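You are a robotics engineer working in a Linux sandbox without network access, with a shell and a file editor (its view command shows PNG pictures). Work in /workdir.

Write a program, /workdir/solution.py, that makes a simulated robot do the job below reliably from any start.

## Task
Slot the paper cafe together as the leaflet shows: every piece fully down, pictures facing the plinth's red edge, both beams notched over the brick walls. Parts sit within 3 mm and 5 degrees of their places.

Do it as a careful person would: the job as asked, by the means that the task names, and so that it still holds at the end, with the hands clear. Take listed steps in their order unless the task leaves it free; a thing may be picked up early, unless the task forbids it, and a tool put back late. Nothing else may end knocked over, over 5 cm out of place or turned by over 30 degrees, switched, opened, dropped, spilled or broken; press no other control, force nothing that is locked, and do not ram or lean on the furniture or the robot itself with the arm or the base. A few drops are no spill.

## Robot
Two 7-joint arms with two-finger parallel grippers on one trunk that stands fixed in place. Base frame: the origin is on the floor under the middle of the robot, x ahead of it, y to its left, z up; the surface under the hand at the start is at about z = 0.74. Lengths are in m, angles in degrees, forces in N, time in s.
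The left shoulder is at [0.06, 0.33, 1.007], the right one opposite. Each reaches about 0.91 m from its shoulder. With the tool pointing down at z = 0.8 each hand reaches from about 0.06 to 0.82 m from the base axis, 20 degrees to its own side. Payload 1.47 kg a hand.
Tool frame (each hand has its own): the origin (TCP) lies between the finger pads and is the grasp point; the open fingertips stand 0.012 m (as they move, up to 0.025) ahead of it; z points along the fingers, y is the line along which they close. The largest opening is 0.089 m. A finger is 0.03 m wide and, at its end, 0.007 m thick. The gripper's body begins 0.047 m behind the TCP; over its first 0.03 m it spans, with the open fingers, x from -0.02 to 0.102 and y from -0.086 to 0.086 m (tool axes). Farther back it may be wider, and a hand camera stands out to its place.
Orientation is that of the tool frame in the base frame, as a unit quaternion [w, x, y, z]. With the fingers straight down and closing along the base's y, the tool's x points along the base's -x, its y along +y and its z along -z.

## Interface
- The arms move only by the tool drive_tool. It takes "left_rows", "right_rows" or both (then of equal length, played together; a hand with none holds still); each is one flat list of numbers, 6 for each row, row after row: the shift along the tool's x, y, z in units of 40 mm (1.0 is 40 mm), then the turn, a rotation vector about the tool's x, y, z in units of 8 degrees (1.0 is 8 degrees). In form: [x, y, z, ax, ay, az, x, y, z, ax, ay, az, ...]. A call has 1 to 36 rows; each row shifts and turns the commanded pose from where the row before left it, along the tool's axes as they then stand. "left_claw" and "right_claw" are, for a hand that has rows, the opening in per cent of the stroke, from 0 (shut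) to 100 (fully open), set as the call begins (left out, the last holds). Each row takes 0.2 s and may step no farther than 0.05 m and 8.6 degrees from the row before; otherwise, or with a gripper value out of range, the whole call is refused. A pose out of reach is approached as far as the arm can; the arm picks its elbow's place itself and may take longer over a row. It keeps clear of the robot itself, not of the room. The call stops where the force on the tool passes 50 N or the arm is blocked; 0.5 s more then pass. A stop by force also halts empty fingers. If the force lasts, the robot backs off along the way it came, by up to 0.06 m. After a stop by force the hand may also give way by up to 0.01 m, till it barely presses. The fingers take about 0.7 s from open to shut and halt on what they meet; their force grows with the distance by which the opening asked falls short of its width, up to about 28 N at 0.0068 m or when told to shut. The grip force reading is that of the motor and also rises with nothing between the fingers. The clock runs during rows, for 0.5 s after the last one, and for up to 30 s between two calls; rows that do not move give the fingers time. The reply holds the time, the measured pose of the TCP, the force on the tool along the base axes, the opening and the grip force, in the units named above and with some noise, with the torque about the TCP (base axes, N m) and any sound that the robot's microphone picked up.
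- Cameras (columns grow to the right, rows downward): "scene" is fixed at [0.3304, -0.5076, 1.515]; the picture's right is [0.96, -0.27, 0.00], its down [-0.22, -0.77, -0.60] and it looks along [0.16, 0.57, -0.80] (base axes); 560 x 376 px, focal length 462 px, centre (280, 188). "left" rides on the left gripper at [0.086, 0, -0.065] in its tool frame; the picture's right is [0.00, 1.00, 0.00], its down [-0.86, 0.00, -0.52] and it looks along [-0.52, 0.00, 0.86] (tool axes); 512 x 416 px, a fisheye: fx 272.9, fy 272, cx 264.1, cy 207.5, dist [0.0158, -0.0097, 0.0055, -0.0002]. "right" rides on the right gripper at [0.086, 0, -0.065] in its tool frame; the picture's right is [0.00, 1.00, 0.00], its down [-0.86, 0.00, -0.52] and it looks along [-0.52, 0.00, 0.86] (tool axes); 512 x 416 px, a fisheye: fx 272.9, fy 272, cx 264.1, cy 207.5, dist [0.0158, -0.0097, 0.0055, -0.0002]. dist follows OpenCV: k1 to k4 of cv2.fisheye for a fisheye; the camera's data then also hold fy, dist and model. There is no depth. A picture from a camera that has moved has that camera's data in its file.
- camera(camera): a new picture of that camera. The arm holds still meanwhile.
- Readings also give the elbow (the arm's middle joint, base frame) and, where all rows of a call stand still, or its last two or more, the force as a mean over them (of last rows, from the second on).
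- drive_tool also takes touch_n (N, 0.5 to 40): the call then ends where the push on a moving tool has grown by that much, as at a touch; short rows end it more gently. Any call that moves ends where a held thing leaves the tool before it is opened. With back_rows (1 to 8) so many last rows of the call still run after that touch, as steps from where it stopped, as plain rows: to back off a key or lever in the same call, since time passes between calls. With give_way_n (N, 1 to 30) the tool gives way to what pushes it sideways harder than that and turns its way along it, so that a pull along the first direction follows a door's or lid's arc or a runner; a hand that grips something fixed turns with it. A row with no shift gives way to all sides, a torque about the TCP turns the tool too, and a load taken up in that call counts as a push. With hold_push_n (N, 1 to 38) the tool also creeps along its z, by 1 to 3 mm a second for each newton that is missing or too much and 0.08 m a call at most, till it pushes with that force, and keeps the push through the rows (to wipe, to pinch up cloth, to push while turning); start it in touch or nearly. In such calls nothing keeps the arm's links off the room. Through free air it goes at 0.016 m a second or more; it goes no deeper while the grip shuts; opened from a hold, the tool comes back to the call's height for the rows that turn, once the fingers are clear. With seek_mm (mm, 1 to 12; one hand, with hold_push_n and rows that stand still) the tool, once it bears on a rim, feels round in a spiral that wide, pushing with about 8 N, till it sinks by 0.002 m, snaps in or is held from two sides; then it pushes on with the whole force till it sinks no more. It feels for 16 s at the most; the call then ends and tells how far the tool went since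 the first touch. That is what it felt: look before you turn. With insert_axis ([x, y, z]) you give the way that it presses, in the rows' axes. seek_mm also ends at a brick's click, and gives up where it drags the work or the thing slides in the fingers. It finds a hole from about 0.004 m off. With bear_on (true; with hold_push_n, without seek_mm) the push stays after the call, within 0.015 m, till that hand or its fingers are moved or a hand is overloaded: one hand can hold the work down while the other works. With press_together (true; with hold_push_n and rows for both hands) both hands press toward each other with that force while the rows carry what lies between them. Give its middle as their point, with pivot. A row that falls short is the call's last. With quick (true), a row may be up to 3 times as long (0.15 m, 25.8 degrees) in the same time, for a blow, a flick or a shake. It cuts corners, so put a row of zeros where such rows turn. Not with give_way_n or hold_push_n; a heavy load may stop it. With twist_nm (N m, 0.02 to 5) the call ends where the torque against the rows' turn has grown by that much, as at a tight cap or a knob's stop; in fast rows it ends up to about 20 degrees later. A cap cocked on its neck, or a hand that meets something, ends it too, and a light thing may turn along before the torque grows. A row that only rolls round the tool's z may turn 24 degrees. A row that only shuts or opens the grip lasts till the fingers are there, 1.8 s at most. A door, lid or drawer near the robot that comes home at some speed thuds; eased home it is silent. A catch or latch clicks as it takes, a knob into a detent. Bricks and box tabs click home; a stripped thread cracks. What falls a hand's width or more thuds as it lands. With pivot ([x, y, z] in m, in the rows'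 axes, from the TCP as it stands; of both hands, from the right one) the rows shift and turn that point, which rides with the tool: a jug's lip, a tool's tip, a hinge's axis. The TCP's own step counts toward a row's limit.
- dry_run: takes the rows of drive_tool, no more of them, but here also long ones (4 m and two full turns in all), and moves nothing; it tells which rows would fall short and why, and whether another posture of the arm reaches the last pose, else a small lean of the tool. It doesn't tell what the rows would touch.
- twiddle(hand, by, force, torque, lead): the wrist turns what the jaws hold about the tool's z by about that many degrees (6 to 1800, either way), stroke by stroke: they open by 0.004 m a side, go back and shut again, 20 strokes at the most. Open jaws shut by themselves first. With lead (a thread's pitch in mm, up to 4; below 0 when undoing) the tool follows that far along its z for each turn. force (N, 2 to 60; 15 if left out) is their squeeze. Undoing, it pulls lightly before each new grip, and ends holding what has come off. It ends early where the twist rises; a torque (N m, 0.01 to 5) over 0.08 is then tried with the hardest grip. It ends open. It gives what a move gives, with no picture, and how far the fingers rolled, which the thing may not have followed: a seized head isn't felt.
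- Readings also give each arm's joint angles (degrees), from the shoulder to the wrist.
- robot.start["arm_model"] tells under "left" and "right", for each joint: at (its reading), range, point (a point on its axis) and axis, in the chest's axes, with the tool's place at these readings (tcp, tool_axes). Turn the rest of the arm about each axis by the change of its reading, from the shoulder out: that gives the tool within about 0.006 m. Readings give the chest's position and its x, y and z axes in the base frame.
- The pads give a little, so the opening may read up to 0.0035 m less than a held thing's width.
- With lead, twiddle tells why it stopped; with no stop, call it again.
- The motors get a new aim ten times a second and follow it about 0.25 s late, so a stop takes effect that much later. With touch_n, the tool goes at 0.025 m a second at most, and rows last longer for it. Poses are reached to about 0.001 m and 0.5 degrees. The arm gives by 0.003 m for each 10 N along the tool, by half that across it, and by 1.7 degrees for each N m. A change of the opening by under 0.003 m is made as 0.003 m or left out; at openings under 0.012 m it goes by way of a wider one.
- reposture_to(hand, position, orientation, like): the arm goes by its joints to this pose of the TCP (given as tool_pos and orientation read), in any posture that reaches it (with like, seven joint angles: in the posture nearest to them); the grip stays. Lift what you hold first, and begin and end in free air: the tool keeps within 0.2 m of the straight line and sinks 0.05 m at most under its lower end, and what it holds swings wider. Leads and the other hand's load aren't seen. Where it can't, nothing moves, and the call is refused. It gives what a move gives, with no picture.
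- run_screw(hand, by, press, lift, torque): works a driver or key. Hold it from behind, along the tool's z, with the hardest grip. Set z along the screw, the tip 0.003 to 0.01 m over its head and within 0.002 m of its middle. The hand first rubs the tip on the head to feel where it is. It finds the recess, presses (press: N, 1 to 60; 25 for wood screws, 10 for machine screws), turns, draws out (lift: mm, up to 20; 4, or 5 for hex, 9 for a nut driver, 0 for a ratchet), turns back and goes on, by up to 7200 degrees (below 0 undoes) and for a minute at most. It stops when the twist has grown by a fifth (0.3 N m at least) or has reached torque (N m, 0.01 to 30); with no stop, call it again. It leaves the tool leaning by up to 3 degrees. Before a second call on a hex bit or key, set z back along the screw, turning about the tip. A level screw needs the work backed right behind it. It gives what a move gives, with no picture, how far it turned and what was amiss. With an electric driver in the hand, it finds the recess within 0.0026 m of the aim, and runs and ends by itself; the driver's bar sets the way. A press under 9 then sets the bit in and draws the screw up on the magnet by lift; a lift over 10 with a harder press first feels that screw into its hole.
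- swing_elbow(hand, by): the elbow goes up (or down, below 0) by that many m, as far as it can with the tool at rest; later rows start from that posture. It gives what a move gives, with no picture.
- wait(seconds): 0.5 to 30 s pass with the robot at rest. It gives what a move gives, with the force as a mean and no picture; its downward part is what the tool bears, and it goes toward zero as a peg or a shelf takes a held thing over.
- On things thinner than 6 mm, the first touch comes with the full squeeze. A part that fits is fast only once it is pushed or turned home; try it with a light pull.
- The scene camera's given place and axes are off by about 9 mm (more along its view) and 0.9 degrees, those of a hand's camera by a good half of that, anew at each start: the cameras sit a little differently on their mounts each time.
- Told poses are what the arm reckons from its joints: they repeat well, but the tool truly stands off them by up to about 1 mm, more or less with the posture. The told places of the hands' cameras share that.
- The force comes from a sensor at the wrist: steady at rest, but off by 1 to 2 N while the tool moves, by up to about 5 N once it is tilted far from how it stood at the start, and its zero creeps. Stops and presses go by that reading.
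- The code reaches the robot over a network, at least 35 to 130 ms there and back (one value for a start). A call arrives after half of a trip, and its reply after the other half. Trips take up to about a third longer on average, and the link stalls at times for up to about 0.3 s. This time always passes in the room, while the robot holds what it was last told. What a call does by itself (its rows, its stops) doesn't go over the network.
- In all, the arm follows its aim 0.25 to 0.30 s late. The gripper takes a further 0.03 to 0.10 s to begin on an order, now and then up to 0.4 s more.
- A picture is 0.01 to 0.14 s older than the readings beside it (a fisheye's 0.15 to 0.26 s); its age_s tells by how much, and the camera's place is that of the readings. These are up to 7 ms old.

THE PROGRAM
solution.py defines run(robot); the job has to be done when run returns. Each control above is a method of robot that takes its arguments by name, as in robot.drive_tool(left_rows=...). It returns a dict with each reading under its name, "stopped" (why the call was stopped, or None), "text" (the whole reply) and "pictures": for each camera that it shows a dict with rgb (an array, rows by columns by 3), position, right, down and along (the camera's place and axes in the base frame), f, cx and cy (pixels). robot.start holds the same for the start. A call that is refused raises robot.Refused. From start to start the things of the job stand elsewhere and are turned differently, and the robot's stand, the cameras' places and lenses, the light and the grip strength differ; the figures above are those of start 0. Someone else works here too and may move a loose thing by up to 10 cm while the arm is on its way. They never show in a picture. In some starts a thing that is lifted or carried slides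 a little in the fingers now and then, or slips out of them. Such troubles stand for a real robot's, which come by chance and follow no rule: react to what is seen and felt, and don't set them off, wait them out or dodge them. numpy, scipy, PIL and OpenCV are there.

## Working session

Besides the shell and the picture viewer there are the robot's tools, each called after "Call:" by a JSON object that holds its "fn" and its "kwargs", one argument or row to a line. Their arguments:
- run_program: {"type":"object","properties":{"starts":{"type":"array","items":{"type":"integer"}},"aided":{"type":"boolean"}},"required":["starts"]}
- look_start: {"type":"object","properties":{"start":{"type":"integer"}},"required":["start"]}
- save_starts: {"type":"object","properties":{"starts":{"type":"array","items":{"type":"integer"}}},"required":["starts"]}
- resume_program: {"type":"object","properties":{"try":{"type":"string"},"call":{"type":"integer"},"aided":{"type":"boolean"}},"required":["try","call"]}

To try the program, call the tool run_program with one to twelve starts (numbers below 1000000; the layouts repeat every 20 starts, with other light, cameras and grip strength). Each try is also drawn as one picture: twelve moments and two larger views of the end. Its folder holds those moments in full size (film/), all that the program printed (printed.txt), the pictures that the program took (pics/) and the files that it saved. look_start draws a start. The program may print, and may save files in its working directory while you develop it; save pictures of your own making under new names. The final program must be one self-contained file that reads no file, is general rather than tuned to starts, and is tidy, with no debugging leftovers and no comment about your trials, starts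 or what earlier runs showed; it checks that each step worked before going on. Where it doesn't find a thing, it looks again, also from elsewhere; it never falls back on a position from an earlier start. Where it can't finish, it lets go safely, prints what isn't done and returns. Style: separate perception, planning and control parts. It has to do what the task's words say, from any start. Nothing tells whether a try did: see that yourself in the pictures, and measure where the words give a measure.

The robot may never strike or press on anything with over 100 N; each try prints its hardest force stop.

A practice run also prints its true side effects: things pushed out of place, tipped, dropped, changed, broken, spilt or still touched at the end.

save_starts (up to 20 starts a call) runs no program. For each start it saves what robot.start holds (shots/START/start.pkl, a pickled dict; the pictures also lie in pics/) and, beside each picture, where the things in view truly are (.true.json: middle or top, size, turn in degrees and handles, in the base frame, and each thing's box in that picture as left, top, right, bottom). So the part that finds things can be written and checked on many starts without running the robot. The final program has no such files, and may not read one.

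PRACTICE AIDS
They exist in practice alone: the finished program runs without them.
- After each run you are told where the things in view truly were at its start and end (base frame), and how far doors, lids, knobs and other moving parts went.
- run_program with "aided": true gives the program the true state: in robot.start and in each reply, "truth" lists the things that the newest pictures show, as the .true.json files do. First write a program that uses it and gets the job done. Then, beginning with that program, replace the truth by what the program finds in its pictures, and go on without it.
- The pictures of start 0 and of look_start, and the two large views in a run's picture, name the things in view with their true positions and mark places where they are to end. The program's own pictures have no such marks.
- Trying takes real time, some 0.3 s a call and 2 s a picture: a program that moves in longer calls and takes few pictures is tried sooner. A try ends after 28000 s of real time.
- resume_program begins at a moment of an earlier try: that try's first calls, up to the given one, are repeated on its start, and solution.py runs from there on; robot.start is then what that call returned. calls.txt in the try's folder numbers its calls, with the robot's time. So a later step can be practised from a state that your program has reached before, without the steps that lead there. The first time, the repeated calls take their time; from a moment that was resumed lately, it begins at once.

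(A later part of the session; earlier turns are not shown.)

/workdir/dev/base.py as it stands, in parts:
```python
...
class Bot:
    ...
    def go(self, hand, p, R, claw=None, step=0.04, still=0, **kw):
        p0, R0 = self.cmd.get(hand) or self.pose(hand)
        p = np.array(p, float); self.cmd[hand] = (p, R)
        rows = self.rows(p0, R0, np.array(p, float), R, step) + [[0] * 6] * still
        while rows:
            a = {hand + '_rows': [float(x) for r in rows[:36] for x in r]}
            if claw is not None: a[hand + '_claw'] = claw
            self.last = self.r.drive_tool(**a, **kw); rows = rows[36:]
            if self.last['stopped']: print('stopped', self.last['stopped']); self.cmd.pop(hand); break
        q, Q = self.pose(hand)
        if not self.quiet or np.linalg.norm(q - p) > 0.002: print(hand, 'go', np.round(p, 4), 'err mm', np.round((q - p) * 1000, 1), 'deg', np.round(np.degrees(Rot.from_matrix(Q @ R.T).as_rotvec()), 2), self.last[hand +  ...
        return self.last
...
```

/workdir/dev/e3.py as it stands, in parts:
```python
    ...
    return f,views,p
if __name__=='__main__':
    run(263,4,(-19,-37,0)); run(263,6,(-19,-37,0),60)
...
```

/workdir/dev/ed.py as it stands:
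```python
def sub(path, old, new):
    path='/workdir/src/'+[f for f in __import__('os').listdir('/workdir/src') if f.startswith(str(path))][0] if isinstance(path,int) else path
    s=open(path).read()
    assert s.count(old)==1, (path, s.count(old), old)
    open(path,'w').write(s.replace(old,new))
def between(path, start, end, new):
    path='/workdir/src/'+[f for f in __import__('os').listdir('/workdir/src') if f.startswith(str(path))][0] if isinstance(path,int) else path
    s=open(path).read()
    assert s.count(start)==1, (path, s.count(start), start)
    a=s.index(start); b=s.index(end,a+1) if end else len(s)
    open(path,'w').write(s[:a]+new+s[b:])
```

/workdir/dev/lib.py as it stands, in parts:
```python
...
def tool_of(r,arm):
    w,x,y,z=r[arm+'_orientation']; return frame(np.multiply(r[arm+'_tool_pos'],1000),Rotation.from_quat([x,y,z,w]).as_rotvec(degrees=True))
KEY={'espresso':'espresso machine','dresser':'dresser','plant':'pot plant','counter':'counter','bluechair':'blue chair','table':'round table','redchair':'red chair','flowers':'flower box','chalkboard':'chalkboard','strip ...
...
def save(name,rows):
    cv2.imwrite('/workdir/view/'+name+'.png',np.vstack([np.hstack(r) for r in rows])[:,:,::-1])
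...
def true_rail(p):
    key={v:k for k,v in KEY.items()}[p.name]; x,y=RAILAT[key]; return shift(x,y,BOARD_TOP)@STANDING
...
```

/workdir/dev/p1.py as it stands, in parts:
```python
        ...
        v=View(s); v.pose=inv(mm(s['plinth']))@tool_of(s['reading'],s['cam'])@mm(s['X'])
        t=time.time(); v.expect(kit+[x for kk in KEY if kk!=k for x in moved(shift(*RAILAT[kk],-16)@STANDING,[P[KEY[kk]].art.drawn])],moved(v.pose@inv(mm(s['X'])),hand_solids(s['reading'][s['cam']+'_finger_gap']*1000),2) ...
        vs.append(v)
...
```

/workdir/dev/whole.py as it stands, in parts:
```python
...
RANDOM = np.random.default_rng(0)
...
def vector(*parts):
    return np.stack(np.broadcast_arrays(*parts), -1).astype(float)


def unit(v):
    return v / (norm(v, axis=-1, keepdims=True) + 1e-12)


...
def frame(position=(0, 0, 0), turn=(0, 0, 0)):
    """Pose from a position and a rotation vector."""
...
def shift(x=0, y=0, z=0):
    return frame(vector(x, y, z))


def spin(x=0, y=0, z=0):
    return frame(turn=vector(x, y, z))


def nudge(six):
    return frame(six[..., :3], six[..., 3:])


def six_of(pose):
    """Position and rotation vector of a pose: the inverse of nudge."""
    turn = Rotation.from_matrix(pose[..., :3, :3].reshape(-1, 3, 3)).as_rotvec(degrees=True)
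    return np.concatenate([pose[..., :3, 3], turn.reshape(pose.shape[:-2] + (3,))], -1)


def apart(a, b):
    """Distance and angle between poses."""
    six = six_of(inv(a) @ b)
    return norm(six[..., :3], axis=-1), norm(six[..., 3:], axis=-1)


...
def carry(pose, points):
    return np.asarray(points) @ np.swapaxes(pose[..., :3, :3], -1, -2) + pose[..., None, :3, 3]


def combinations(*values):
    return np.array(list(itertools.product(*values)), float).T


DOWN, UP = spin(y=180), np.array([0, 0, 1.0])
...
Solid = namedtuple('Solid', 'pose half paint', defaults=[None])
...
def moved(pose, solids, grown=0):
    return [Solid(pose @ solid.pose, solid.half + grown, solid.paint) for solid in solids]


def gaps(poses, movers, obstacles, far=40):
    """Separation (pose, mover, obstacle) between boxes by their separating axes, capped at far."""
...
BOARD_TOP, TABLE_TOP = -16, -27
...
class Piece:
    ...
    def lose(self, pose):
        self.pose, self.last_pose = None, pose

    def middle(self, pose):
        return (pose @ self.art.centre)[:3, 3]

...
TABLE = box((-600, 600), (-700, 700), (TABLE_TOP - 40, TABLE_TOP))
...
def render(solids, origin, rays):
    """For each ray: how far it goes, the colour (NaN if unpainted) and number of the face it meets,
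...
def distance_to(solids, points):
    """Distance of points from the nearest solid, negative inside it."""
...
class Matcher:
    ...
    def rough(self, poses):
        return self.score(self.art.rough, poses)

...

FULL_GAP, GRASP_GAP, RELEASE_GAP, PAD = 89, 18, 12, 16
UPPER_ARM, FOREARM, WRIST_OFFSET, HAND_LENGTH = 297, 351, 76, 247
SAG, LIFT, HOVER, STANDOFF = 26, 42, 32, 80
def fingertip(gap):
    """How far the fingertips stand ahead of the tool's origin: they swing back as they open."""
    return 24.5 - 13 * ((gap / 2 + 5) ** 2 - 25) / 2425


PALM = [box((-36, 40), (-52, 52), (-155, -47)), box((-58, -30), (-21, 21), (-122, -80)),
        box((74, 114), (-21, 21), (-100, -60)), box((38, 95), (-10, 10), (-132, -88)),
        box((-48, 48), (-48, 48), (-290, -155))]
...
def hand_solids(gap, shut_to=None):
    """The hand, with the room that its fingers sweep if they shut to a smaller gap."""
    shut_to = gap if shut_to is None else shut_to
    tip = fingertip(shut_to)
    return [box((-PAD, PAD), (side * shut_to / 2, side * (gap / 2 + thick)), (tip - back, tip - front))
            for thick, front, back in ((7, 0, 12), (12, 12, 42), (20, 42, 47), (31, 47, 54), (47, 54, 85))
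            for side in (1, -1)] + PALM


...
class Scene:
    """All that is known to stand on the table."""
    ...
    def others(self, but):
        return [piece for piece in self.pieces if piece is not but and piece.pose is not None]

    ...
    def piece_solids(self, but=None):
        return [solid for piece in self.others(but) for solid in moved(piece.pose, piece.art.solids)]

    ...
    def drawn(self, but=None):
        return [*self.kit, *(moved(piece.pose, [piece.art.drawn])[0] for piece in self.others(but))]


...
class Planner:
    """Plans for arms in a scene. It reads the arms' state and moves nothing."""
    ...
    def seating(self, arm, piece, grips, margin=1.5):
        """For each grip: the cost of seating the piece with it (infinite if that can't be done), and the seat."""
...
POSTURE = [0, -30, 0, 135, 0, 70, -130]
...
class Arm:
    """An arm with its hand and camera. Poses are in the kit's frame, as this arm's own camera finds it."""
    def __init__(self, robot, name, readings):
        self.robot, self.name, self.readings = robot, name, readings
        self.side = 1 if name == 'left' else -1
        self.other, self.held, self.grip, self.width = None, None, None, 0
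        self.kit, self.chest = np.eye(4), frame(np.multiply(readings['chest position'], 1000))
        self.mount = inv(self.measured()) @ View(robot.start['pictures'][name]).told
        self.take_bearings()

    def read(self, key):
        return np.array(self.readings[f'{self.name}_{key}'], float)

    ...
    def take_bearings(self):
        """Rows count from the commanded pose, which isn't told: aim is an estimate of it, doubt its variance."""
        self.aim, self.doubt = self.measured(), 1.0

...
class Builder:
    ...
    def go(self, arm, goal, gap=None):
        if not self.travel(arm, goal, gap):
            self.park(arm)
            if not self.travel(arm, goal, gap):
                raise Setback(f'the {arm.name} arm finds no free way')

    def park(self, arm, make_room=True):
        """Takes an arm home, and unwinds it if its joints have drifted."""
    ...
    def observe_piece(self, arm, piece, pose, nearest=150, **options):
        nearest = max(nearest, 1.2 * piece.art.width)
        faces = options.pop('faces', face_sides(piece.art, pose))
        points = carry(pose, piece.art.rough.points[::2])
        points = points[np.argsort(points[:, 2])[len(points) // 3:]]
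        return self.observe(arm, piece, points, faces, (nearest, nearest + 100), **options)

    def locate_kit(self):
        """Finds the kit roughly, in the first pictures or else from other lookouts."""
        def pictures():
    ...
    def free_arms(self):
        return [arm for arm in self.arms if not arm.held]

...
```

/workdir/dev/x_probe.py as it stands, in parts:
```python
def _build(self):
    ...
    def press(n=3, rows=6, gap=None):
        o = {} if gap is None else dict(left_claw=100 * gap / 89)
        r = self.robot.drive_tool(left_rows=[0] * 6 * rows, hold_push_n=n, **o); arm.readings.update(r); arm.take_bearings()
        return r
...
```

```bash
cd /workdir/dev; cat > p_.py <<'EOF'
from ed import *
sub(4, '''    """How far the fingertips stand ahead of the tool's origin: they swing back as they open."""
    return 24.5 - 13 * ((gap / 2 + 5) ** 2 - 25) / 2425''', '''    """How far the fingertips stand ahead of the tool's origin: they swing on an arc as they open."""
    return np.sqrt(50 ** 2 - ((gap - FORWARD_GAP) / 2) ** 2) - 24.8''')
sub(4, '''FULL_GAP, GRASP_GAP, RELEASE_GAP, PAD = 89, 18, 12, 16''', '''FULL_GAP, FORWARD_GAP, GRASP_GAP, RELEASE_GAP, PAD = 89, 21, 18, 12, 15.3''')
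sub(4, '''    tip = fingertip(shut_to)
''', '''    tip = fingertip(np.clip(FORWARD_GAP, shut_to, gap))
''')
sub(6, '''        points = carry(pose, piece.art.rough.points[::2])
        points = points[np.argsort(points[:, 2])[len(points) // 3:]]
''', '''        points = carry(pose, piece.art.rough.points[::2])
        if piece is arm.other.held:
            points = points[distance_to(moved(arm.other.pose, hand_solids(0), 2), points) > 0]
        else:
            points = points[np.argsort(points[:, 2])[len(points) // 3:]]
''')
EOF
python p_.py
cat > sim.py <<'EOF'
"""Offline bench: my own model of the kit and two floating grippers, driven by the program's own control code."""
from lib import *
import whole as W, mujoco
def convex_parts(art):
    c = cv2.findContours(art.mask, cv2.RETR_EXTERNAL, cv2.CHAIN_APPROX_NONE)[0][0]
    P = cv2.approxPolyDP(c, 1.3, True)[:, 0] / art.SCALE - (art.width / 2, 0)
    cr = lambda a, b, c: (b[0]-a[0])*(c[1]-a[1]) - (b[1]-a[1])*(c[0]-a[0])
    if sum(cr((0, 0), P[i-1], P[i]) for i in range(len(P))) < 0: P = P[::-1]
    idx, T = list(range(len(P))), []
    while len(idx) > 3:
        ears = []
        for k in range(len(idx)):
            a, b, c = idx[k-2], idx[k-1], idx[k]
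            if cr(P[a], P[b], P[c]) > 1e-6 and not any(min(cr(P[a], P[b], P[m]), cr(P[b], P[c], P[m]), cr(P[c], P[a], P[m])) > -1e-6 for m in idx if m not in (a, b, c)):
                ears.append((norm(P[a]-P[c]), a, b, c))
        _, a, b, c = min(ears); T.append({a, b, c}); idx.remove(b)
    T.append(set(idx))
    convex = lambda s: all(cr(P[s[i-2]], P[s[i-1]], P[s[i]]) > -3 for i in range(len(s)))
    while (pair := next(((a, b) for a, b in itertools.combinations(T, 2) if len(a & b) == 2 and convex(sorted(a | b))), None)):
        T = [t for t in T if t not in pair] + [pair[0] | pair[1]]
    return [P[sorted(t)] for t in T if cv2.contourArea(np.float32(P[sorted(t)])) > 1]
PARTS = {}
def S(v): return ' '.join(f'{x:.6f}' for x in np.ravel(v))
def Q(T): return np.roll(Rotation.from_matrix(T[:3, :3]).as_quat(), 1)
def at(T): return f'pos="{S(T[:3,3]/1000)}" quat="{S(Q(T))}"'
def bx(s, extra=''): return f'<geom type="box" size="{S(s.half/1000)}" {at(s.pose)} {extra}/>'
def T_of(p, q): return frame(np.array(p) * 1000, Rotation.from_quat(np.roll(q, -1)).as_rotvec(degrees=True))
class Refused(Exception): pass
class Bench:
    Refused = Refused
    def __init__(s, scene, piece, kit, mu_pad=1.0, mu=0.5):
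        s.kit, s.scene, s.piece = kit, scene, piece
        assets, geoms = '', {}
        for n, p in enumerate(scene.pieces):
            parts = PARTS.setdefault(p.name, None) or PARTS.__setitem__(p.name, convex_parts(p.art)) or PARTS[p.name]
            for k, poly in enumerate(parts):
                assets += f'<mesh name="m{n}_{k}" vertex="{S(np.r_[vector(*poly.T, -1.5), vector(*poly.T, 1.5)]/1000)}"/>'
            geoms[p.name] = ''.join(f'<geom type="mesh" mesh="m{n}_{k}" density="1500"/>' for k in range(len(parts)))
        board = ''.join(bx(x, 'density="150"') for x in scene.kit if x.half[2] > 0.6)
        fixed = ''.join(f'<body name="{p.name}" {at(p.pose)}>{geoms[p.name]}</body>' for p in scene.others(piece))
        hands = eq = act = ''
        for n in ('left', 'right'):
            H = hand_solids(0); fingers = ''; ct = 'contype="2" conaffinity="1"' if n == 'left' else 'contype="4" conaffinity="3"'
            for side, parts in ((1, H[0:10:2]), (-1, H[1:10:2])):
                g = ''.join(bx(Solid(x.pose, np.minimum(x.half, (15, 99, 99))), f'{ct} mass="0.01" friction="{mu_pad} 0.005 0.0001" priority="1"') for x in parts)
                fingers += f'<body name="{n}{side}" gravcomp="1"><joint name="{n}y{side}" type="slide" axis="0 {side} 0" armature="1" damping="60"/><joint name="{n}z{side}" type="slide" axis="0 0 1" armature="1" damping="600"/>{g}</body>'
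                act += f'<position joint="{n}y{side}" kp="8000" forcerange="-28 28"/><position joint="{n}z{side}" kp="100000"/>'
            palm = ''.join(bx(x, f'{ct} mass="0"') for x in PALM)
            hands += f'<body name="{n}m" mocap="true"/><body name="{n}" gravcomp="1"><freejoint/><inertial pos="0 0 0" mass="2" diaginertia="0.013 0.013 0.013"/>{palm}{fingers}</body>'
            eq += f'<weld body1="{n}m" body2="{n}" solref="0.02 1" solimp="0.5 0.5 0.001"/><joint joint1="{n}y1" joint2="{n}y-1" solref="0.004 1"/>'
        xml = f'''<mujoco><option timestep="0.001" integrator="implicitfast" cone="elliptic" impratio="5" noslip_iterations="2"/>
        <default><geom solref="0.004 1" solimp="0.99 0.998 0.0005" friction="{mu} 0.005 0.0001"/></default><asset>{assets}</asset><worldbody>
        <geom type="plane" size="1 1 1" pos="0 0 {TABLE_TOP/1000}"/>{hands}
        <body name="board"><joint type="slide" axis="1 0 0" frictionloss="2.5"/><joint type="slide" axis="0 1 0" frictionloss="2.5"/><joint axis="0 0 1" frictionloss="0.5"/><body pos="0 0 0.00005">{board}{fixed}</body></body>
        <body name="piece"><freejoint name="piece"/>{geoms[piece.name]}</body></worldbody><equality>{eq}</equality><actuator>{act}</actuator>
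        <contact>{"".join(f'<exclude body1="world" body2="{p.name}"/>' for p in scene.others(piece))}</contact></mujoco>'''
        s.m = mujoco.MjModel.from_xml_string(xml); s.d = mujoco.MjData(s.m)
        s.aim, s.claw, s.ramp, s.log, s.knock, s.film = {}, {}, {}, [], 0, []
        s.fixed = {s.m.body(p.name).id for p in scene.others(piece)}
        for n, side in (('left', 1), ('right', -1)):
            s.claw[n] = s.ramp[n] = 12
            s.put(n, inv(kit) @ frame((310, 370 * side, 1037), (0, 0, 30 * side)) @ DOWN)
    def put(s, n, T):
        a = s.m.jnt_qposadr[s.m.body(n).jntadr[0]]; s.d.qpos[a:a+7] = np.r_[T[:3, 3] / 1000, Q(T)]; s.aim[n] = T; s.command(n, T); mujoco.mj_forward(s.m, s.d)
    def place(s, T, v=(0, 0, 0), w=(0, 0, 0)):
        j = s.d.joint('piece'); j.qpos[:] = np.r_[T[:3, 3] / 1000, Q(T)]; j.qvel[:] = np.r_[np.array(v) / 1000, w]; mujoco.mj_forward(s.m, s.d)
    def command(s, n, T):
        k = n == 'right'; s.d.mocap_pos[int(k)] = T[:3, 3] / 1000; s.d.mocap_quat[int(k)] = Q(T)
    def body(s, n): b = s.d.body(n); return T_of(b.xpos, b.xquat)
    def gap(s, n): return 1000 * (s.d.joint(n + 'y1').qpos[0] + s.d.joint(n + 'y-1').qpos[0])
    def force(s, n): k = 7 * (n == 'right'); return s.d.efc_force[k:k+3].copy()
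    def tick(s):
        for k, n in enumerate(('left', 'right')):
            g = s.gap(n); s.ramp[n] += np.clip(s.claw[n] - s.ramp[n], -1.27, 1.27)
            z = (fingertip(np.clip(g, 0, 89)) - fingertip(0)) / 1000
            s.d.ctrl[4*k:4*k+4] = max(s.ramp[n], -7 if g > 1 else 0) / 2000, z, max(s.ramp[n], -7 if g > 1 else 0) / 2000, z
        mujoco.mj_step(s.m, s.d, 10)
    def idle(s, t):
        for _ in range(int(t * 100)): s.tick()
    def readings(s):
        r = {'chest position': [0, 0, 1.007], 'stopped': None, 'text': '', 't': s.d.time}
        for n in ('left', 'right'):
            T = s.kit @ s.body(n)
            r.update({n + '_tool_pos': T[:3, 3] / 1000, n + '_orientation': Q(T), n + '_finger_gap': max(s.gap(n), 0) / 1000, n + '_force': s.force(n), n + '_joint angles': POSTURE})
        return r
    def dry_run(s, **k): return dict(text='')
    def reposture_to(s, hand, position, orientation, like):
        s.put(hand, inv(s.kit) @ T_of(position, orientation)); s.idle(0.3); return s.readings()
    def drive_tool(s, touch_n=None, hold_push_n=None, **k):
        n = 'left' if 'left_rows' in k else 'right'; rows = np.reshape(k[n + '_rows'], (-1, 6)) * (40, 40, 40, 8, 8, 8)
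        if n + '_claw' in k: s.claw[n] = k[n + '_claw'] * 0.89 if k[n + '_claw'] else -7
        held = lambda: s.claw[n] < s.gap(n) - 1 and s.ramp[n] < s.gap(n) - 3
        was, f0, stopped, F, peak = held() and s.gap(n) > 1.5, s.force(n), None, s.force(n), 0
        for i, row in enumerate(rows):
            ticks = max(20, int(norm(row[:3]) / 0.25)) if touch_n else 20
            if not row.any() and n + '_claw' in k: ticks = 30
            step = nudge(row / ticks); A = s.aim[n]; path = A @ nudge(np.linspace(0, row, ticks + 1)[1:]); creep = 0
            qs = np.roll(Rotation.from_matrix(path[:, :3, :3]).as_quat(), 1, -1)
            for T, q in zip(path, qs):
                if hold_push_n: creep += 0.02 * np.clip(hold_push_n + F @ T[:3, 2], -8, 8); T = T.copy(); T[:3, 3] += creep * T[:3, 2]
                s.aim[n] = T; s.d.mocap_pos[int(n == 'right')] = T[:3, 3] / 1000; s.d.mocap_quat[int(n == 'right')] = q
                s.tick(); F = 0.8 * F + 0.2 * s.force(n); peak = max(peak, norm(F))
                if norm(F) > 50: stopped = 'force'
                elif touch_n and row.any() and norm(F - f0) > touch_n + 0.5: stopped = 'as much as was asked'
                elif was and s.claw[n] < 0 and s.gap(n) < 1: stopped = 'the held thing left the tool'
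                if stopped: break
            for c in s.d.contact:
                b = set(s.m.geom_bodyid[c.geom])
                if b & s.fixed and s.m.body('piece').id not in b: s.knock = max(s.knock, norm(F))
            if stopped: break
        if stopped:
            s.aim[n] = s.body(n); s.command(n, s.aim[n])
        s.idle(0.4); r = s.readings(); r['stopped'] = stopped
        s.film.append((s.body('piece'), s.body('left'), s.gap('left'), s.body('right'), s.gap('right'), n, stopped, peak))
        return r
class Done(Exception): pass
NOISE = np.array([0.6, 0.6, 0.4, 0.7, 0.7, 1.0])
class Blind(Builder):
    def __init__(b, bench, rng):
        b.robot, b.scene, b.rng, b.story = bench, bench.scene, rng, []
        b.planner = PLANNER; b.planner.scene = b.scene; r = bench.readings(); b.arms = []
        for n in ('left', 'right'):
            a = Arm.__new__(Arm); a.robot, a.name, a.readings, a.side = bench, n, r, 1 if n == 'left' else -1
            a.held, a.grip, a.width, a.kit, a.chest = None, None, 0, bench.kit.copy(), shift(z=1007); a.take_bearings(); b.arms.append(a)
        b.arms[0].other, b.arms[1].other = b.arms[::-1]
    def seen(b, p, k=1): return b.robot.body('piece') @ p.art.centre @ nudge(b.rng.normal(size=6) * NOISE * k) @ inv(p.art.centre)
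    def search(b, p):
        for a in b.free_arms(): b.park(a)
        b.robot.idle(1.5); board = b.robot.body('board')
        if apart(board, np.eye(4))[0] > 3: b.story.append('BOARD %.0f' % apart(board, np.eye(4))[0]); raise Done('board')
        p.pose = b.seen(p)
        if (abs(p.middle(p.pose)[:2]) > (260, 420)).any(): raise Done('away')
    def look_before_taking(b, arm, p, g): p.pose = b.seen(p, 0.3)
    def measure_grip(b, arm, near=None): arm.grip = inv(b.seen(arm.held, 1 if arm.width > 6 else 0.3)) @ arm.pose
    def place(b, arm, seat):
        p = arm.held; b.park(arm.other); b.go(arm, shift(z=p.depth + HOVER) @ seat @ arm.grip); b.measure_grip(arm)
        if np.isfinite(b.planner.seating(arm, p, arm.grip[None], -1.5)[0][0]): raise Done('ok')
    def reseat(b, p): raise Done('ok')
    def choose_grasp(b, p, arms):
        a, g = Builder.choose_grasp(b, p, arms); b.story.append(describe(g)); b.last = g; return a, g
    def hand_over(b, giver): b.story.append('HO'); Builder.hand_over(b, giver)
    def attempt(b, step, p):
        p.attempts += 1
        try: step(p)
        except Setback as e: b.story.append('!' + str(e).replace('the ', '')[-22:])
def describe(g): return (f'pinch{g.width:.0f}/{g.gap:.0f}' if g.width > 3 else 'face') + f' b{g.bite:.0f}' + (f' p{g.pitch:.0f}' if g.pitch else '')
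SC = Scene(); SC.unsurveyed = []; PLANNER = Planner(SC)
def setup(seed, which=None):
    rng = np.random.default_rng(seed); k = seed % 14 if which is None else which
    for n, p in enumerate(SC.pieces): p.pose, p.attempts = (p.seat if n < k else true_rail(p)), 1
    p = SC.pieces[k]; kit = shift(rng.choice([420, 470, 520, 570]), rng.choice([-140, -90, -40, 10, 60]), 767)
    bench = Bench(SC, p, kit, rng.uniform(0.8, 1.3), rng.uniform(0.35, 0.7))
    a, z = shift(z=LIFT) @ p.pose, shift(z=p.depth + HOVER) @ p.seat
    up = max(a[2, 3], z[2, 3]) + 10; solids = p.art.solids
    sag = [x for part in (0, 0.5, 1) for x in moved(shift(y=-SAG * part), solids)]
    for rise in (0, 15, 35, 60, 90):
        for lane in (0, -20, 20, -45, 45):
            h = max(a[2, 3], z[2, 3]) + rise; A, Z = a.copy(), z.copy(); A[2, 3] = Z[2, 3] = h
            B = Z.copy(); B[0, 3] += lane; C = B.copy(); B[1, 3] = A[1, 3]
            way = [a, A, B, C, Z, z]; path = [a]
            for u, v in zip(way, way[1:]):
                d = six_of(inv(u) @ v); m = int(max(norm(d[:3]) / 6, norm(d[3:]) / 2))
                path += [frame(u[:3, 3] + (v - u)[:3, 3] * t) @ (u - np.pad(u[:3, 3:], ((0, 1), (3, 0)))) @ spin(*d[3:] * t) for t in np.arange(1, m + 1) / max(m, 1)]
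            if gaps(np.array(path), sag, SC.piece_solids(p)).min() > 3: break
        else: continue
        break
    i = rng.integers(len(path) + 3); i = max(i - 4, 0); v = (path[min(i + 1, len(path) - 1)] - path[i])[:3, 3] * 25 * (i > 0) * rng.uniform(0.3, 1)
    bench.place(shift(z=-min(rng.uniform(0, 25), 20)) @ path[i] @ nudge(rng.normal(size=6) * (0.5, 0, 0.5, 1, 1, 2)), v + (0, 0, -300), rng.normal(size=3) * 0.5)
    bench.idle(2.5); p.lose(bench.body('piece'))
    return bench, p, rng
def trial(seed, which=None, limit=12):
    W.RANDOM.bit_generator.state = np.random.default_rng(seed).bit_generator.state
    bench, p, rng = setup(seed, which); b = Blind(bench, rng); T = bench.body('piece'); t = time.time(); end = 'FAIL'
    bench.first = T
    try:
        while p.attempts < limit: b.attempt(b.advance, p)
    except Done as e: end = str(e)
    line = f"{seed} {p.name[:9]} {p.middle(T).round().astype(int)} n{np.degrees(np.arccos(abs(T[2,2]))):.0f} {end} {'KNOCK%.0f ' % bench.knock if bench.knock > 1 else ''}a{p.attempts} " + ', '.join(f'{k}' + (f' x{n}' if (n := len(list(g))) > 1 else '') for k, g in itertools.groupby(b.story))
    return end, line, bench, b, time.time() - t
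def picture(bench, frame_, eye=(-1, 0.4, 0.9), size=300, span=130, middle=None):
    T, L, gl, R, gr = frame_[:5]; p = bench.piece; middle = p.middle(T) if middle is None else middle
    z = -unit(np.array(eye, float)); x = unit(np.cross(z, UP)); y = np.cross(z, x); u = np.linspace(-1, 1, size) * span / 2 / 600
    U, V = np.meshgrid(u, u); rays = unit(z + U.reshape(-1, 1) * x + V.reshape(-1, 1) * y)
    hands = [Solid(s.pose, s.half, (70, 70, 200)) for H, g in ((L, gl), (R, gr)) for s in moved(H, hand_solids(max(g, 0))[:6])]
    solids = [Solid(TABLE.pose, TABLE.half, (200, 200, 200)), *bench.scene.drawn(p), *moved(T, [p.art.drawn]), *hands]
    _, c, f, _ = render(solids, middle - 600 * z, rays)
    return np.uint8(np.nan_to_num(c) * (0.75 + 0.2 * (f % 3))[:, None]).reshape(size, size, 3)
def job(a):
    try: end, line, _, _, t = trial(*a)
    except Exception:
        import traceback; return 'ERR', f'{a} ' + traceback.format_exc()[-400:], 0
    return end, line, t
if __name__ == '__main__':
    from multiprocessing import Pool
    seeds = eval(sys.argv[1]); out = open('/workdir/dev/sim.log', 'w'); ends = []
    for end, line, t in Pool(2).imap(job, [s if isinstance(s, tuple) else (s,) for s in seeds]):
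        print(line, f'[{t:.0f}s]', file=out, flush=True); ends.append(end)
    print({e: ends.count(e) for e in set(ends)})
EOF
export OMP_NUM_THREADS=1 OPENBLAS_NUM_THREADS=1; time python sim.py "range(14)"; cut -c1-220 sim.log
```

```text
{'board': 1, 'ok': 11, 'away': 1, 'FAIL': 1}
0 espresso  [  27 -174   20] n85 ok a4 face b37 x2 [2s]
1 dresser [ 36 -79  40] n90 ok a4 face b37 [1s]
2 pot plant [ 9 90 33] n90 board a4 face b21, !fingers missed it, BOARD 27 [1s]
3 counter [ 9 61 30] n90 ok a4 face b25 [2s]
4 blue chai [-30 -67   2] n0 FAIL a12 !no hand can get at it x5 [4s]
5 round tab [-21 166   2] n90 ok a5 face b21, HO [7s]
6 red chair [-39 -34  27] n90 ok a4 face b21 [1s]
7 flower bo [-80  -8  -2] n39 away a11 pinch28/40 b4, HO, !other hand missed it, HO, ! hand cannot get at it, HO, !slipped out of fingers, pinch40/52 b2, !slipped out of fingers, face b21, !fingers missed it [9s]
8 chalkboar [-72  48  24] n90 ok a4 face b29 [1s]
9 striped w [60 -2 32] n58 ok a4 face b17 [2s]
10 left bric [ 59 278  -3] n0 ok a4 face b13 p48 [8s]
11 right bri [   1 -150   -1] n3 ok a5 face b6 p48, HO [11s]
12 bunting b [-110  222   -3] n90 ok a4 face b13 x2 [2s]
13 awning be [-37 -24  71] n77 ok a4 face b37 [2s]
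real	0m28.649s
user	0m54.637s
sys	0m0.527s
```

```bash
cd /workdir/dev; export OMP_NUM_THREADS=1 OPENBLAS_NUM_THREADS=1; cat > sv.py <<'EOF'
"""sv.py seed[,which] [first] [eye]: film of one bench trial"""
from sim import *
a = eval(sys.argv[1]); end, line, bench, b, t = trial(*(a if isinstance(a, tuple) else (a,))); print(line)
first = int(sys.argv[2]) if len(sys.argv) > 2 else 0; eye = eval(sys.argv[3]) if len(sys.argv) > 3 else (-1, 0.4, 0.9)
F = bench.film[first:first + 12]; p = bench.piece
for i, f in enumerate(F): print(first + i, f[5], f[6], f'peak {f[7]:.1f} gaps {f[2]:.1f} {f[4]:.1f}', p.middle(f[0]).round(1), 'in tool', six_of(inv(f[1 if f[5] == 'left' else 3]) @ f[0] @ p.art.centre).round(0))
I = [picture(bench, f, eye, 250, max(130, p.art.width * 1.3)) for f in F]; I += [I[0] * 0] * (-len(I) % 6)
save('a', [I[i:i + 6] for i in range(0, len(I), 6)])
EOF
python sv.py 2
```

```text
2 pot plant [ 9 90 33] n90 board a4 face b21, !fingers missed it, BOARD 27
0 right None peak 6.3 gaps 12.0 18.0 [ 8.8 90.  32.6] in tool [  -0.   -0.   70.    0. -127.  126.]
1 right None peak 0.5 gaps 12.0 18.0 [ 8.8 90.  32.6] in tool [  -0.   -0.   37.    0. -127.  126.]
2 right None peak 13.8 gaps 12.0 0.0 [110.5 121.   -8.1] in tool [ 32. 101.  77. -11.  -0.  -8.]
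3 right None peak 0.1 gaps 12.0 18.0 [110.5 121.   -8.1] in tool [ 32. 101.  77. -11.  -0.  -8.]
4 right None peak 1.3 gaps 12.0 18.0 [110.5 121.   -8.1] in tool [ 32. 101. 113. -11.   0.  -8.]
5 right None peak 6.3 gaps 12.0 18.0 [110.5 121.   -8.1] in tool [-120.  532.  278.  -10.   -7.   52.]
```

```bash
cd /workdir/dev; export OMP_NUM_THREADS=1 OPENBLAS_NUM_THREADS=1; python - <<'EOF'
import re
s=open('sim.py').read()
s=s.replace('impratio="5" noslip_iterations="2"/>','impratio="20"><flag multiccd="enable"/></option>')
s=s.replace("rng.normal(size=3) * 0.5)","rng.normal(size=3) * (1.5, 1.5, 0.7))")
open('sim.py','w').write(s)
EOF
python sv.py 2; time python sim.py "range(84)"; grep -v " ok a[45] " sim.log | cut -c1-220
```

```text
2 pot plant [ 9 90 33] n90 board a4 face b21, !fingers missed it, BOARD 36
0 right None peak 6.3 gaps 12.0 18.0 [ 8.9 90.  32.6] in tool [  -0.   -0.   70.    0. -127.  126.]
1 right None peak 0.5 gaps 12.0 18.0 [ 8.9 90.  32.6] in tool [  -0.   -0.   37.    0. -127.  126.]
2 right None peak 0.0 gaps 12.0 18.0 [ 8.9 90.  32.6] in tool [  -0.   -0.   37.   -2.  127. -127.]
3 right None peak 11.8 gaps 12.0 0.0 [-501.8  152.3  -25.5] in tool [  63. -511.   94.    0.    1.   30.]
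4 right None peak 0.1 gaps 12.0 18.0 [-501.8  152.3  -25.5] in tool [  63. -511.   94.    0.    1.   30.]
5 right None peak 1.3 gaps 12.0 18.0 [-501.8  152.3  -25.5] in tool [  63. -511.  130.    0.    1.   30.]
6 right None peak 6.3 gaps 12.0 18.0 [-501.8  152.3  -25.5] in tool [426. 253. 296.  -0.   0.  90.]
{'FAIL': 21, 'board': 7, 'ok': 56}
2 pot plant [ 9 90 33] n90 board a4 face b21, !fingers missed it, BOARD 36 [1s]
5 round tab [  0 158 -15] n0 FAIL a12 !no hand can get at it x5 [4s]
8 chalkboar [-104   40  -15] n0 ok a8 !no hand can get at it, pinch32/44 b2, HO, ! hand cannot get at it, HO [8s]
10 left bric [ 61 276  -3] n0 ok a11 pinch80/89 b7, HO, ! hand cannot get at it, HO, !slipped out of fingers, face b37, HO x2 [22s]
11 right bri [   6 -157   -1] n2 ok KNOCK50 a12 pinch80/89 b7, HO, !other hand missed it, HO, ! hand cannot get at it, HO, !other hand missed it, HO, !slipped out of fingers, pinch80/89 b7, HO, !arm was stopped: force, H
12 bunting b [-82 225 -15] n0 FAIL a12 !no hand can get at it x5 [5s]
14 espresso  [ 47 -84   2] n0 board a6 pinch34/46 b7, HO, !slipped out of fingers, !: held thing left tool, BOARD 5 [5s]
16 pot plant [10 69 33] n90 FAIL a12 face b25, !fingers missed it, face b25, !slipped out of fingers, !: held thing left tool x2, face b21, !fingers missed it, !no hand can get at it [4s]
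17 counter [-13 127  -3] n0 board a6 !no hand can get at it, pinch76/88 b2, !slipped out of fingers, BOARD 7 [8s]
18 blue chai [-39 106  -4] n24 FAIL a12 !no hand can get at it x5 [5s]
20 red chair [ -18 -107   -4] n22 FAIL a12 !no hand can get at it x5 [4s]
22 chalkboar [-92 169   1] n36 ok KNOCK1 a6 pinch32/44 b2, HO, ! hand cannot get at it, HO [4s]
23 striped w [77 -2 25] n46 ok a6 face b37, HO [9s]
25 right bri [   2 -163   -1] n2 ok a9 pinch80/89 b7, HO, !other hand missed it, HO, !slipped out of fingers, face b37, HO [15s]
26 bunting b [-71 219 -15] n0 FAIL a12 !no hand can get at it x5 [12s]
29 dresser [  95 -125   -7] n11 FAIL a12 !no hand can get at it x3, pinch80/89 b2, HO x2, !hands cannot meet [7s]
30 pot plant [ 11 -12   2] n0 FAIL a12 !no hand can get at it x5 [5s]
31 counter [ 62 260  -9] n12 FAIL a12 !no hand can get at it x5 [3s]
33 round tab [-31 251  -5] n21 FAIL a12 !no hand can get at it x5 [4s]
35 flower bo [ -83 -210   -9] n15 FAIL a12 !no hand can get at it x5 [5s]
36 chalkboar [ -95 -150   -6] n40 FAIL a12 !no hand can get at it x5 [4s]
38 left bric [ 25 157  -3] n0 ok a9 pinch80/89 b7, HO, !other hand missed it, HO, !slipped out of fingers, face b29, HO [26s]
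39 right bri [ 113 -267   -3] n0 board a6 pinch80/89 b2, HO, ! hand cannot get at it, HO, !slipped out of fingers, BOARD 4 [12s]
40 bunting b [-122  222   -6] n38 FAIL a12 face b6 p48, !fingers missed it, !no hand can get at it x3, face b6 p38, ! arm finds no free way, face b6 p38, ! arm finds no free way [22s]
43 dresser [  76 -165  -14] n0 FAIL a12 !no hand can get at it x5 [5s]
44 pot plant [ 32 160  16] n85 ok a6 face b21, face b25, !fingers missed it, face b25 x2 [2s]
47 round tab [  0 289  -9] n14 FAIL a12 pinch36/48 b2, ! arm finds no free way, pinch36/48 b2, ! arm finds no free way, pinch36/48 b2, ! arm finds no free way, pinch36/48 b2, ! arm finds no free way, pinch36/48 b2, ! arm
49 flower bo [ -77 -115  -10] n12 FAIL a12 !no hand can get at it x5 [7s]
50 chalkboar [-72 188   8] n90 ok a6 face b29, !fingers missed it, face b33 [2s]
51 striped w [92 -5 21] n24 FAIL a12 !no hand can get at it x5 [9s]
53 right bri [   5 -165   -1] n2 ok a7 pinch80/89 b7, HO, !other hand missed it, HO, !other hand missed it, HO [8s]
60 blue chai [-14 -74   2] n0 FAIL a12 !no hand can get at it x5 [5s]
67 right bri [   4 -167   -3] n0 board a5 pinch80/89 b2, HO, !slipped out of fingers, BOARD 187 [6s]
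69 awning be [ -73 -222   -9] n14 FAIL a12 pinch28/40 b4, ! arm finds no free way, pinch28/40 b4, ! arm finds no free way, pinch28/40 b4, ! arm finds no free way, pinch28/40 b2, ! arm finds no free way, pinch28/40 b4, ! 
72 pot plant [ 28 160  16] n85 board a4 face b25 x2, !slipped out of fingers, BOARD 40 [1s]
73 counter [20 28 28] n66 ok a9 pinch80/89 b7, HO, ! hand cannot get at it, HO, ! hand cannot get at it, HO, !hands cannot meet, face b13 p28 [20s]
74 blue chai [-18 -16  12] n90 board a6 face b9, HO, ! hand cannot get at it, HO, !hands cannot meet, BOARD 8 [4s]
75 round tab [  2 188 -15] n0 FAIL a12 !no hand can get at it x5 [13s]
81 right bri [  43 -152   -4] n4 ok a7 pinch80/89 b4, HO, !slipped out of fingers, face b6 p-48 [19s]
82 bunting b [ 25  12 102] n0 ok a6 pinch28/40 b7, HO, ! hand cannot get at it, HO [11s]
83 awning be [ -82 -221  -15] n0 FAIL a12 !no hand can get at it x5 [7s]
real	5m12.952s
user	10m13.211s
sys	0m4.287s
```

```bash
cd /workdir/dev; export OMP_NUM_THREADS=1 OPENBLAS_NUM_THREADS=1; python - <<'EOF'
from sim import *
t0=Bench.tick
N=[0]
def tick(s):
    t0(s)
    if s.claw['right']<0 and s.gap('right')<4.5 and N[0]<14:
        N[0]+=1
        C=[(s.m.body(s.m.geom_bodyid[c.geom[0]]).name,s.m.body(s.m.geom_bodyid[c.geom[1]]).name,round(c.dist*1000,2),c.frame[:3].round(1).tolist()) for c in s.d.contact]
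        print(round(s.gap('right'),2),len(C),sorted(C,key=lambda c:c[2])[:2], s.d.joint('piece').qvel[:3])
Bench.tick=tick
trial(2,limit=3)
print([len(p) for p in PARTS['pot plant']])
EOF
```

```text
4.33 4 [('', 'piece', -0.0, [0.0, 0.0, 1.0]), ('', 'piece', -0.0, [0.0, 0.0, 1.0])] [ 0.  0. -0.]
3.01 7 [('right-1', 'piece', -0.09, [1.0, 0.0, -0.0]), ('right-1', 'piece', -0.09, [1.0, 0.0, -0.0])] [ 0. -0.  0.]
2.17 9 [('right1', 'piece', -0.55, [-1.0, 0.0, -0.0]), ('right1', 'piece', -0.55, [-1.0, 0.0, -0.0])] [-0.02  0.03  0.  ]
1.32 9 [('right1', 'piece', -1.11, [-1.0, -0.0, 0.0]), ('right1', 'piece', -1.11, [-1.0, -0.0, 0.0])] [-0.02  0.02  0.  ]
1.12 12 [('right-1', 'piece', -1.07, [1.0, 0.0, -0.0]), ('right-1', 'piece', -1.07, [1.0, 0.0, -0.0])] [-0.02 -0.01  0.  ]
1.32 9 [('right-1', 'piece', -0.97, [1.0, -0.0, 0.0]), ('right-1', 'piece', -0.97, [1.0, -0.0, 0.0])] [ 0.03 -0.03 -0.  ]
0.64 6 [('right-1', 'piece', -1.75, [1.0, 0.0, -0.0]), ('right-1', 'piece', -1.73, [1.0, -0.0, -0.0])] [ 0.06  0.03 -0.  ]
0.34 9 [('right-1', 'piece', -1.66, [1.0, 0.0, -0.0]), ('right-1', 'piece', -1.66, [1.0, 0.0, -0.0])] [-0.1  -0.03  0.  ]
0.84 9 [('right-1', 'piece', -1.26, [1.0, -0.0, 0.0]), ('right-1', 'piece', -1.26, [1.0, -0.0, 0.0])] [-0.06 -0.04 -0.  ]
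0.77 10 [('right-1', 'piece', -1.48, [1.0, 0.0, -0.0]), ('right-1', 'piece', -1.48, [1.0, 0.0, -0.0])] [ 0.02 -0.03 -0.  ]
1.61 24 [('right-1', 'piece', -0.84, [1.0, 0.0, 0.0]), ('right-1', 'piece', -0.84, [1.0, 0.0, 0.0])] [ 0. -0.  0.]
2.71 26 [('right-1', 'piece', -0.19, [1.0, 0.0, 0.0]), ('right-1', 'piece', -0.19, [1.0, 0.0, 0.0])] [ 0. -0. -0.]
2.88 26 [('right1', 'piece', -0.07, [-1.0, -0.0, 0.0]), ('right1', 'piece', -0.07, [-1.0, -0.0, 0.0])] [-0.  0.  0.]
2.89 26 [('right-1', 'piece', -0.06, [1.0, 0.0, -0.0]), ('right-1', 'piece', -0.06, [1.0, 0.0, -0.0])] [-0.  0.  0.]
[4, 6, 8, 8]
```

```bash
cd /workdir/dev; export OMP_NUM_THREADS=1 OPENBLAS_NUM_THREADS=1; sed -i 's/solimp="0.99 0.998 0.0005"/solimp="0.998 0.9995 0.0002"/; s/density="1500"/density="2000"/; s/axis="0 {side} 0" armature="1"/axis="0 {side} 0" armature="0.3"/; s/joint2="{n}y-1" solref="0.004 1"/joint2="{n}y-1" solref="0.004 1" solimp="0.99 0.999 0.001"/' sim.py; python sim.py "[2,16,72,44,50,14,25,53,38,67]"; cut -c1-220 sim.log; python sv.py 53 3
```

```text
{'ok': 7, 'board': 2, 'away': 1}
2 pot plant [ 9 90 33] n90 board a4 face b21, !fingers missed it, BOARD 42 [1s]
16 pot plant [10 69 33] n90 ok a4 face b25 [1s]
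72 pot plant [ 28 160  16] n85 away a5 face b25 x2, !slipped out of fingers, !: held thing left tool [2s]
44 pot plant [ 32 160  16] n85 ok a12 face b21, face b25, !fingers missed it, face b25 x2, !fingers missed it, face b25 x2, !fingers missed it, face b21, face b25, !fingers missed it, face b25 x2 [5s]
50 chalkboar [-72 188   8] n90 ok a6 face b29, !fingers missed it, face b33 [2s]
14 espresso  [ 47 -84   2] n0 ok a6 pinch52/64 b4, HO, !other hand missed it, HO [8s]
25 right bri [   0 -161   -1] n2 ok a7 pinch80/89 b7, HO, !slipped out of fingers, face b6 p-48 [15s]
53 right bri [   5 -165   -1] n2 ok a6 pinch80/89 b7, HO, ! hand cannot get at it, HO [7s]
38 left bric [ 21 159  -3] n0 ok a12 pinch80/89 b7, HO, !slipped out of fingers, pinch80/89 b2, HO, !other hand missed it, HO, !slipped out of fingers, face b37, HO [30s]
67 right bri [   4 -166   -3] n0 board a5 pinch80/89 b2, HO, !slipped out of fingers, BOARD 185 [6s]
53 right bri [   5 -165   -1] n2 ok a6 pinch80/89 b7, HO, ! hand cannot get at it, HO
3 right None peak 3.3 gaps 12.0 80.4 [   4.2 -164.7   -1. ] in tool [-62.   1.   5.  -1.   1.  89.]
4 right None peak 2.8 gaps 12.0 80.4 [   6.6 -168.1   19.2] in tool [-57.   1.  26.  19.  22.  88.]
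5 right None peak 4.2 gaps 12.0 80.4 [-156.4  167.3   72.2] in tool [-42.   1.  44.  41.  44.  83.]
6 right None peak 3.3 gaps 12.0 80.4 [-210.1   51.5  169.4] in tool [-42.   1.  44.  41.  44.  82.]
7 left None peak 1.5 gaps 12.0 80.4 [-210.4   51.6  169. ] in tool [  -2.   -1.  142.   31.  107. -112.]
8 left None peak 0.0 gaps 24.0 80.4 [-210.5   51.6  169. ] in tool [  -2.   -1.  142.   31.  107. -112.]
9 left None peak 1.5 gaps 24.0 80.4 [-210.5   51.6  168.9] in tool [  -2.   -1.  111.   31.  107. -112.]
10 left None peak 0.5 gaps 24.0 80.4 [-210.6   51.7  168.9] in tool [  -2.   -1.   62.   31.  107. -113.]
11 left None peak 1.6 gaps 3.0 80.4 [-209.3   51.4  170.2] in tool [  -2.    0.   62.   31.  110. -110.]
12 right None peak 2.2 gaps 3.0 88.9 [-209.2   51.6  169.8] in tool [-43.   0.  44.  40.  43.  83.]
13 right None peak 2.6 gaps 3.0 89.0 [-209.9   51.6  169.5] in tool [-42.   1. 124.  40.  43.  83.]
14 right None peak 0.5 gaps 3.0 89.0 [-209.9   51.6  169.5] in tool [209. 130. 129.  24.  38. -52.]
```

View /workdir/view/a.png

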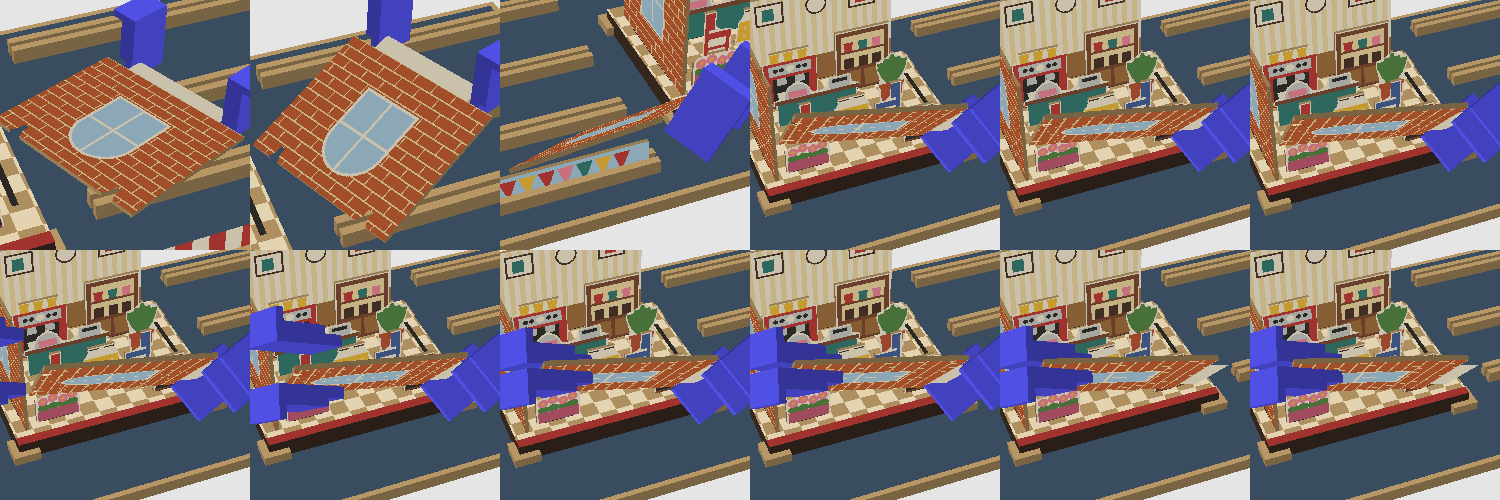

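```bash
cd /workdir/dev; export OMP_NUM_THREADS=1 OPENBLAS_NUM_THREADS=1; python - <<'EOF'
s=open('sim.py').read()
s=s.replace('density="2000"','density="700"').replace('solimp="0.998 0.9995 0.0002"','solimp="0.9995 0.9999 0.0002"')
open('sim.py','w').write(s)
EOF
python - <<'EOF'
from sim import *
N=[0]
step=mujoco.mj_step
B=[None]
t0=Bench.tick
def tick(s):
    B[0]=s; t0(s)
def st(m,d,n):
    s=B[0]
    for _ in range(n):
        step(m,d)
        if s.claw['right']<0 and s.gap('right')<3.3 and N[0]<22:
            N[0]+=1
            C=[(s.m.body(s.m.geom_bodyid[c.geom[0]]).name,round(c.dist*1000,2),c.frame[:3].round(1).tolist()) for c in s.d.contact]
            print(round(s.gap('right'),2),len(C),sorted(C,key=lambda c:c[1])[:1], [sum(c[0]==k for c in C) for k in ('right1','right-1')], s.d.joint('piece').qvel)
mujoco.mj_step=st
Bench.tick=tick
print(trial(2,limit=4)[1])
EOF
```

```text
3.25 1 [('', -0.0, [0.0, 0.0, 1.0])] [0, 0] [ 0.01 -0.01  0.   -0.35  3.83  0.17]
3.14 1 [('', -0.0, [0.0, 0.0, 1.0])] [0, 0] [ 0.01 -0.01  0.   -0.34  3.83  0.16]
3.03 3 [('right-1', -0.07, [1.0, -0.0, -0.0])] [0, 2] [ 0.   -0.    0.   -0.71  1.58  0.06]
2.91 7 [('right1', -0.11, [-1.0, -0.0, 0.0])] [4, 2] [ 0.01  0.    0.01  0.22 -4.88  0.13]
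2.85 12 [('right1', -0.12, [-1.0, 0.0, 0.0])] [6, 6] [ 0.03  0.    0.02  0.55 -2.43  0.07]
2.82 12 [('right1', -0.14, [-1.0, 0.0, 0.0])] [6, 6] [ 0.03  0.    0.02  0.68 -1.21  0.03]
2.78 8 [('right-1', -0.17, [1.0, -0.0, -0.0])] [5, 3] [ 0.07  0.02  0.01  1.59  9.93 -0.37]
2.71 6 [('right-1', -0.26, [1.0, -0.0, -0.0])] [3, 3] [ 0.07  0.02  0.01  1.49 -1.58 -0.46]
2.63 6 [('right-1', -0.26, [1.0, -0.0, -0.0])] [3, 3] [ 0.07  0.02  0.01  1.44 -8.08 -0.52]
2.55 9 [('right-1', -0.25, [1.0, -0.0, -0.0])] [5, 4] [ 0.13  0.04  0.01  2.66 10.67 -0.87]
2.46 7 [('right-1', -0.41, [1.0, -0.0, -0.0])] [3, 4] [ 0.12  0.04  0.01  2.42 -3.42 -0.92]
2.36 7 [('right-1', -0.42, [1.0, -0.0, -0.0])] [3, 4] [  0.05   0.08   0.     0.65 -20.15  -1.66]
2.26 6 [('right-1', -0.6, [1.0, -0.0, 0.0])] [3, 3] [ 0.05  0.06  0.    0.5   0.25 -1.22]
2.14 6 [('right-1', -0.62, [1.0, -0.0, 0.0])] [3, 3] [ 0.04  0.05  0.01  0.38 13.83 -1.05]
2.12 12 [('right1', -0.51, [-1.0, 0.0, -0.0])] [6, 6] [-0.    0.03  0.01 -0.24  6.91 -0.53]
2.07 7 [('right1', -0.59, [-1.0, -0.0, -0.0])] [3, 4] [ -0.08   0.06   0.01  -2.04 -17.49  -1.18]
1.99 6 [('right1', -0.71, [-1.0, -0.0, -0.0])] [3, 3] [-0.07  0.05  0.01 -1.78  3.73 -1.13]
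1.89 6 [('right1', -0.71, [-1.0, -0.0, -0.0])] [3, 3] [-0.07  0.05  0.01 -1.66 15.25 -1.14]
1.77 9 [('right1', -0.76, [-1.0, -0.0, -0.0])] [5, 4] [-0.06  0.03  0.01 -1.18 -6.65 -0.62]
1.77 24 [('right1', -0.72, [-1.0, -0.0, 0.0])] [12, 12] [-0.04  0.02  0.   -0.58 -3.33 -0.31]
1.75 9 [('right1', -0.75, [-1.0, 0.0, 0.0])] [5, 4] [ 0.04  0.06  0.    1.35 19.59 -1.14]
1.7 9 [('right1', -0.94, [-1.0, -0.0, -0.0])] [5, 4] [ 0.04  0.05  0.    1.22 -3.39 -0.97]
2 pot plant [ 9 90 33] n90 FAIL a4 face b21, !arm was stopped: force, face b25, !fingers missed it
```

```bash
cd /workdir/dev; export OMP_NUM_THREADS=1 OPENBLAS_NUM_THREADS=1; python - <<'EOF'
s=open('sim.py').read()
s=s.replace("""                g = ''.join(bx(Solid(x.pose, np.minimum(x.half, (15, 99, 99))), f""","""                parts = [Solid(x.pose, np.minimum(x.half, (15, 99, 99))) for x in parts]
                parts = [Solid(x.pose @ shift(i * 7.5, 0, j * x.half[2] / 2), x.half * (0.5, 1, 0.5)) for x in parts[:2] for i in (1, -1) for j in (1, -1)] + parts[2:]
                g = ''.join(bx(x, f""")
s=s.replace("    bench.idle(2.5); p.lose","    bench.idle(2.5); bench.steady(); p.lose")
s=s.replace("    def command(s, n, T):","""    def steady(s):
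        a, b = s.m.joint('piece').dofadr[0], s.m.body('piece'); s.m.dof_armature[a:a+3] = 0.02; s.m.dof_armature[a+3:a+6] = 1e-5
        s.m.body_invweight0[b.id] = 1 / (b.mass[0] + 0.02), 1 / (b.inertia.mean() + 1e-5)
    def command(s, n, T):""")
s=s.replace('solimp="0.9995 0.9999 0.0002"','solimp="0.995 0.999 0.0003"')
open('sim.py','w').write(s)
EOF
python sim.py "[2,16,72,44,50,14,25,53,38,67,1,3]"; cut -c1-220 sim.log
```

```text
{'ok': 10, 'board': 1, 'FAIL': 1}
2 pot plant [ 9 90 33] n90 ok a4 face b21 [1s]
16 pot plant [10 69 33] n90 ok a4 face b25 [1s]
72 pot plant [ 28 160  16] n85 ok a4 face b25 x2 [1s]
44 pot plant [ 32 160  16] n85 ok a4 face b21, face b25 [1s]
50 chalkboar [-72 188   8] n90 ok a4 face b29 [1s]
14 espresso  [ 47 -84   2] n0 ok a5 pinch34/46 b7, HO [9s]
25 right bri [   3 -162   -1] n2 ok a10 pinch80/89 b7, HO, !other hand missed it, HO, !other hand missed it, HO, !slipped out of fingers, face b37, HO [20s]
53 right bri [   5 -165   -1] n2 ok a5 pinch80/89 b7, HO [10s]
38 left bric [ 25 157  -3] n0 FAIL a12 pinch80/89 b7, HO, !other hand missed it, HO, !slipped out of fingers, !no hand can get at it x3 [17s]
67 right bri [   4 -167   -3] n0 board a5 pinch80/89 b2, HO, !slipped out of fingers, BOARD 185 [6s]
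1 dresser [ 82 -87   1] n6 ok a5 pinch52/64 b2, HO [9s]
3 counter [23 60 27] n62 ok a4 face b13 p15 [26s]
```

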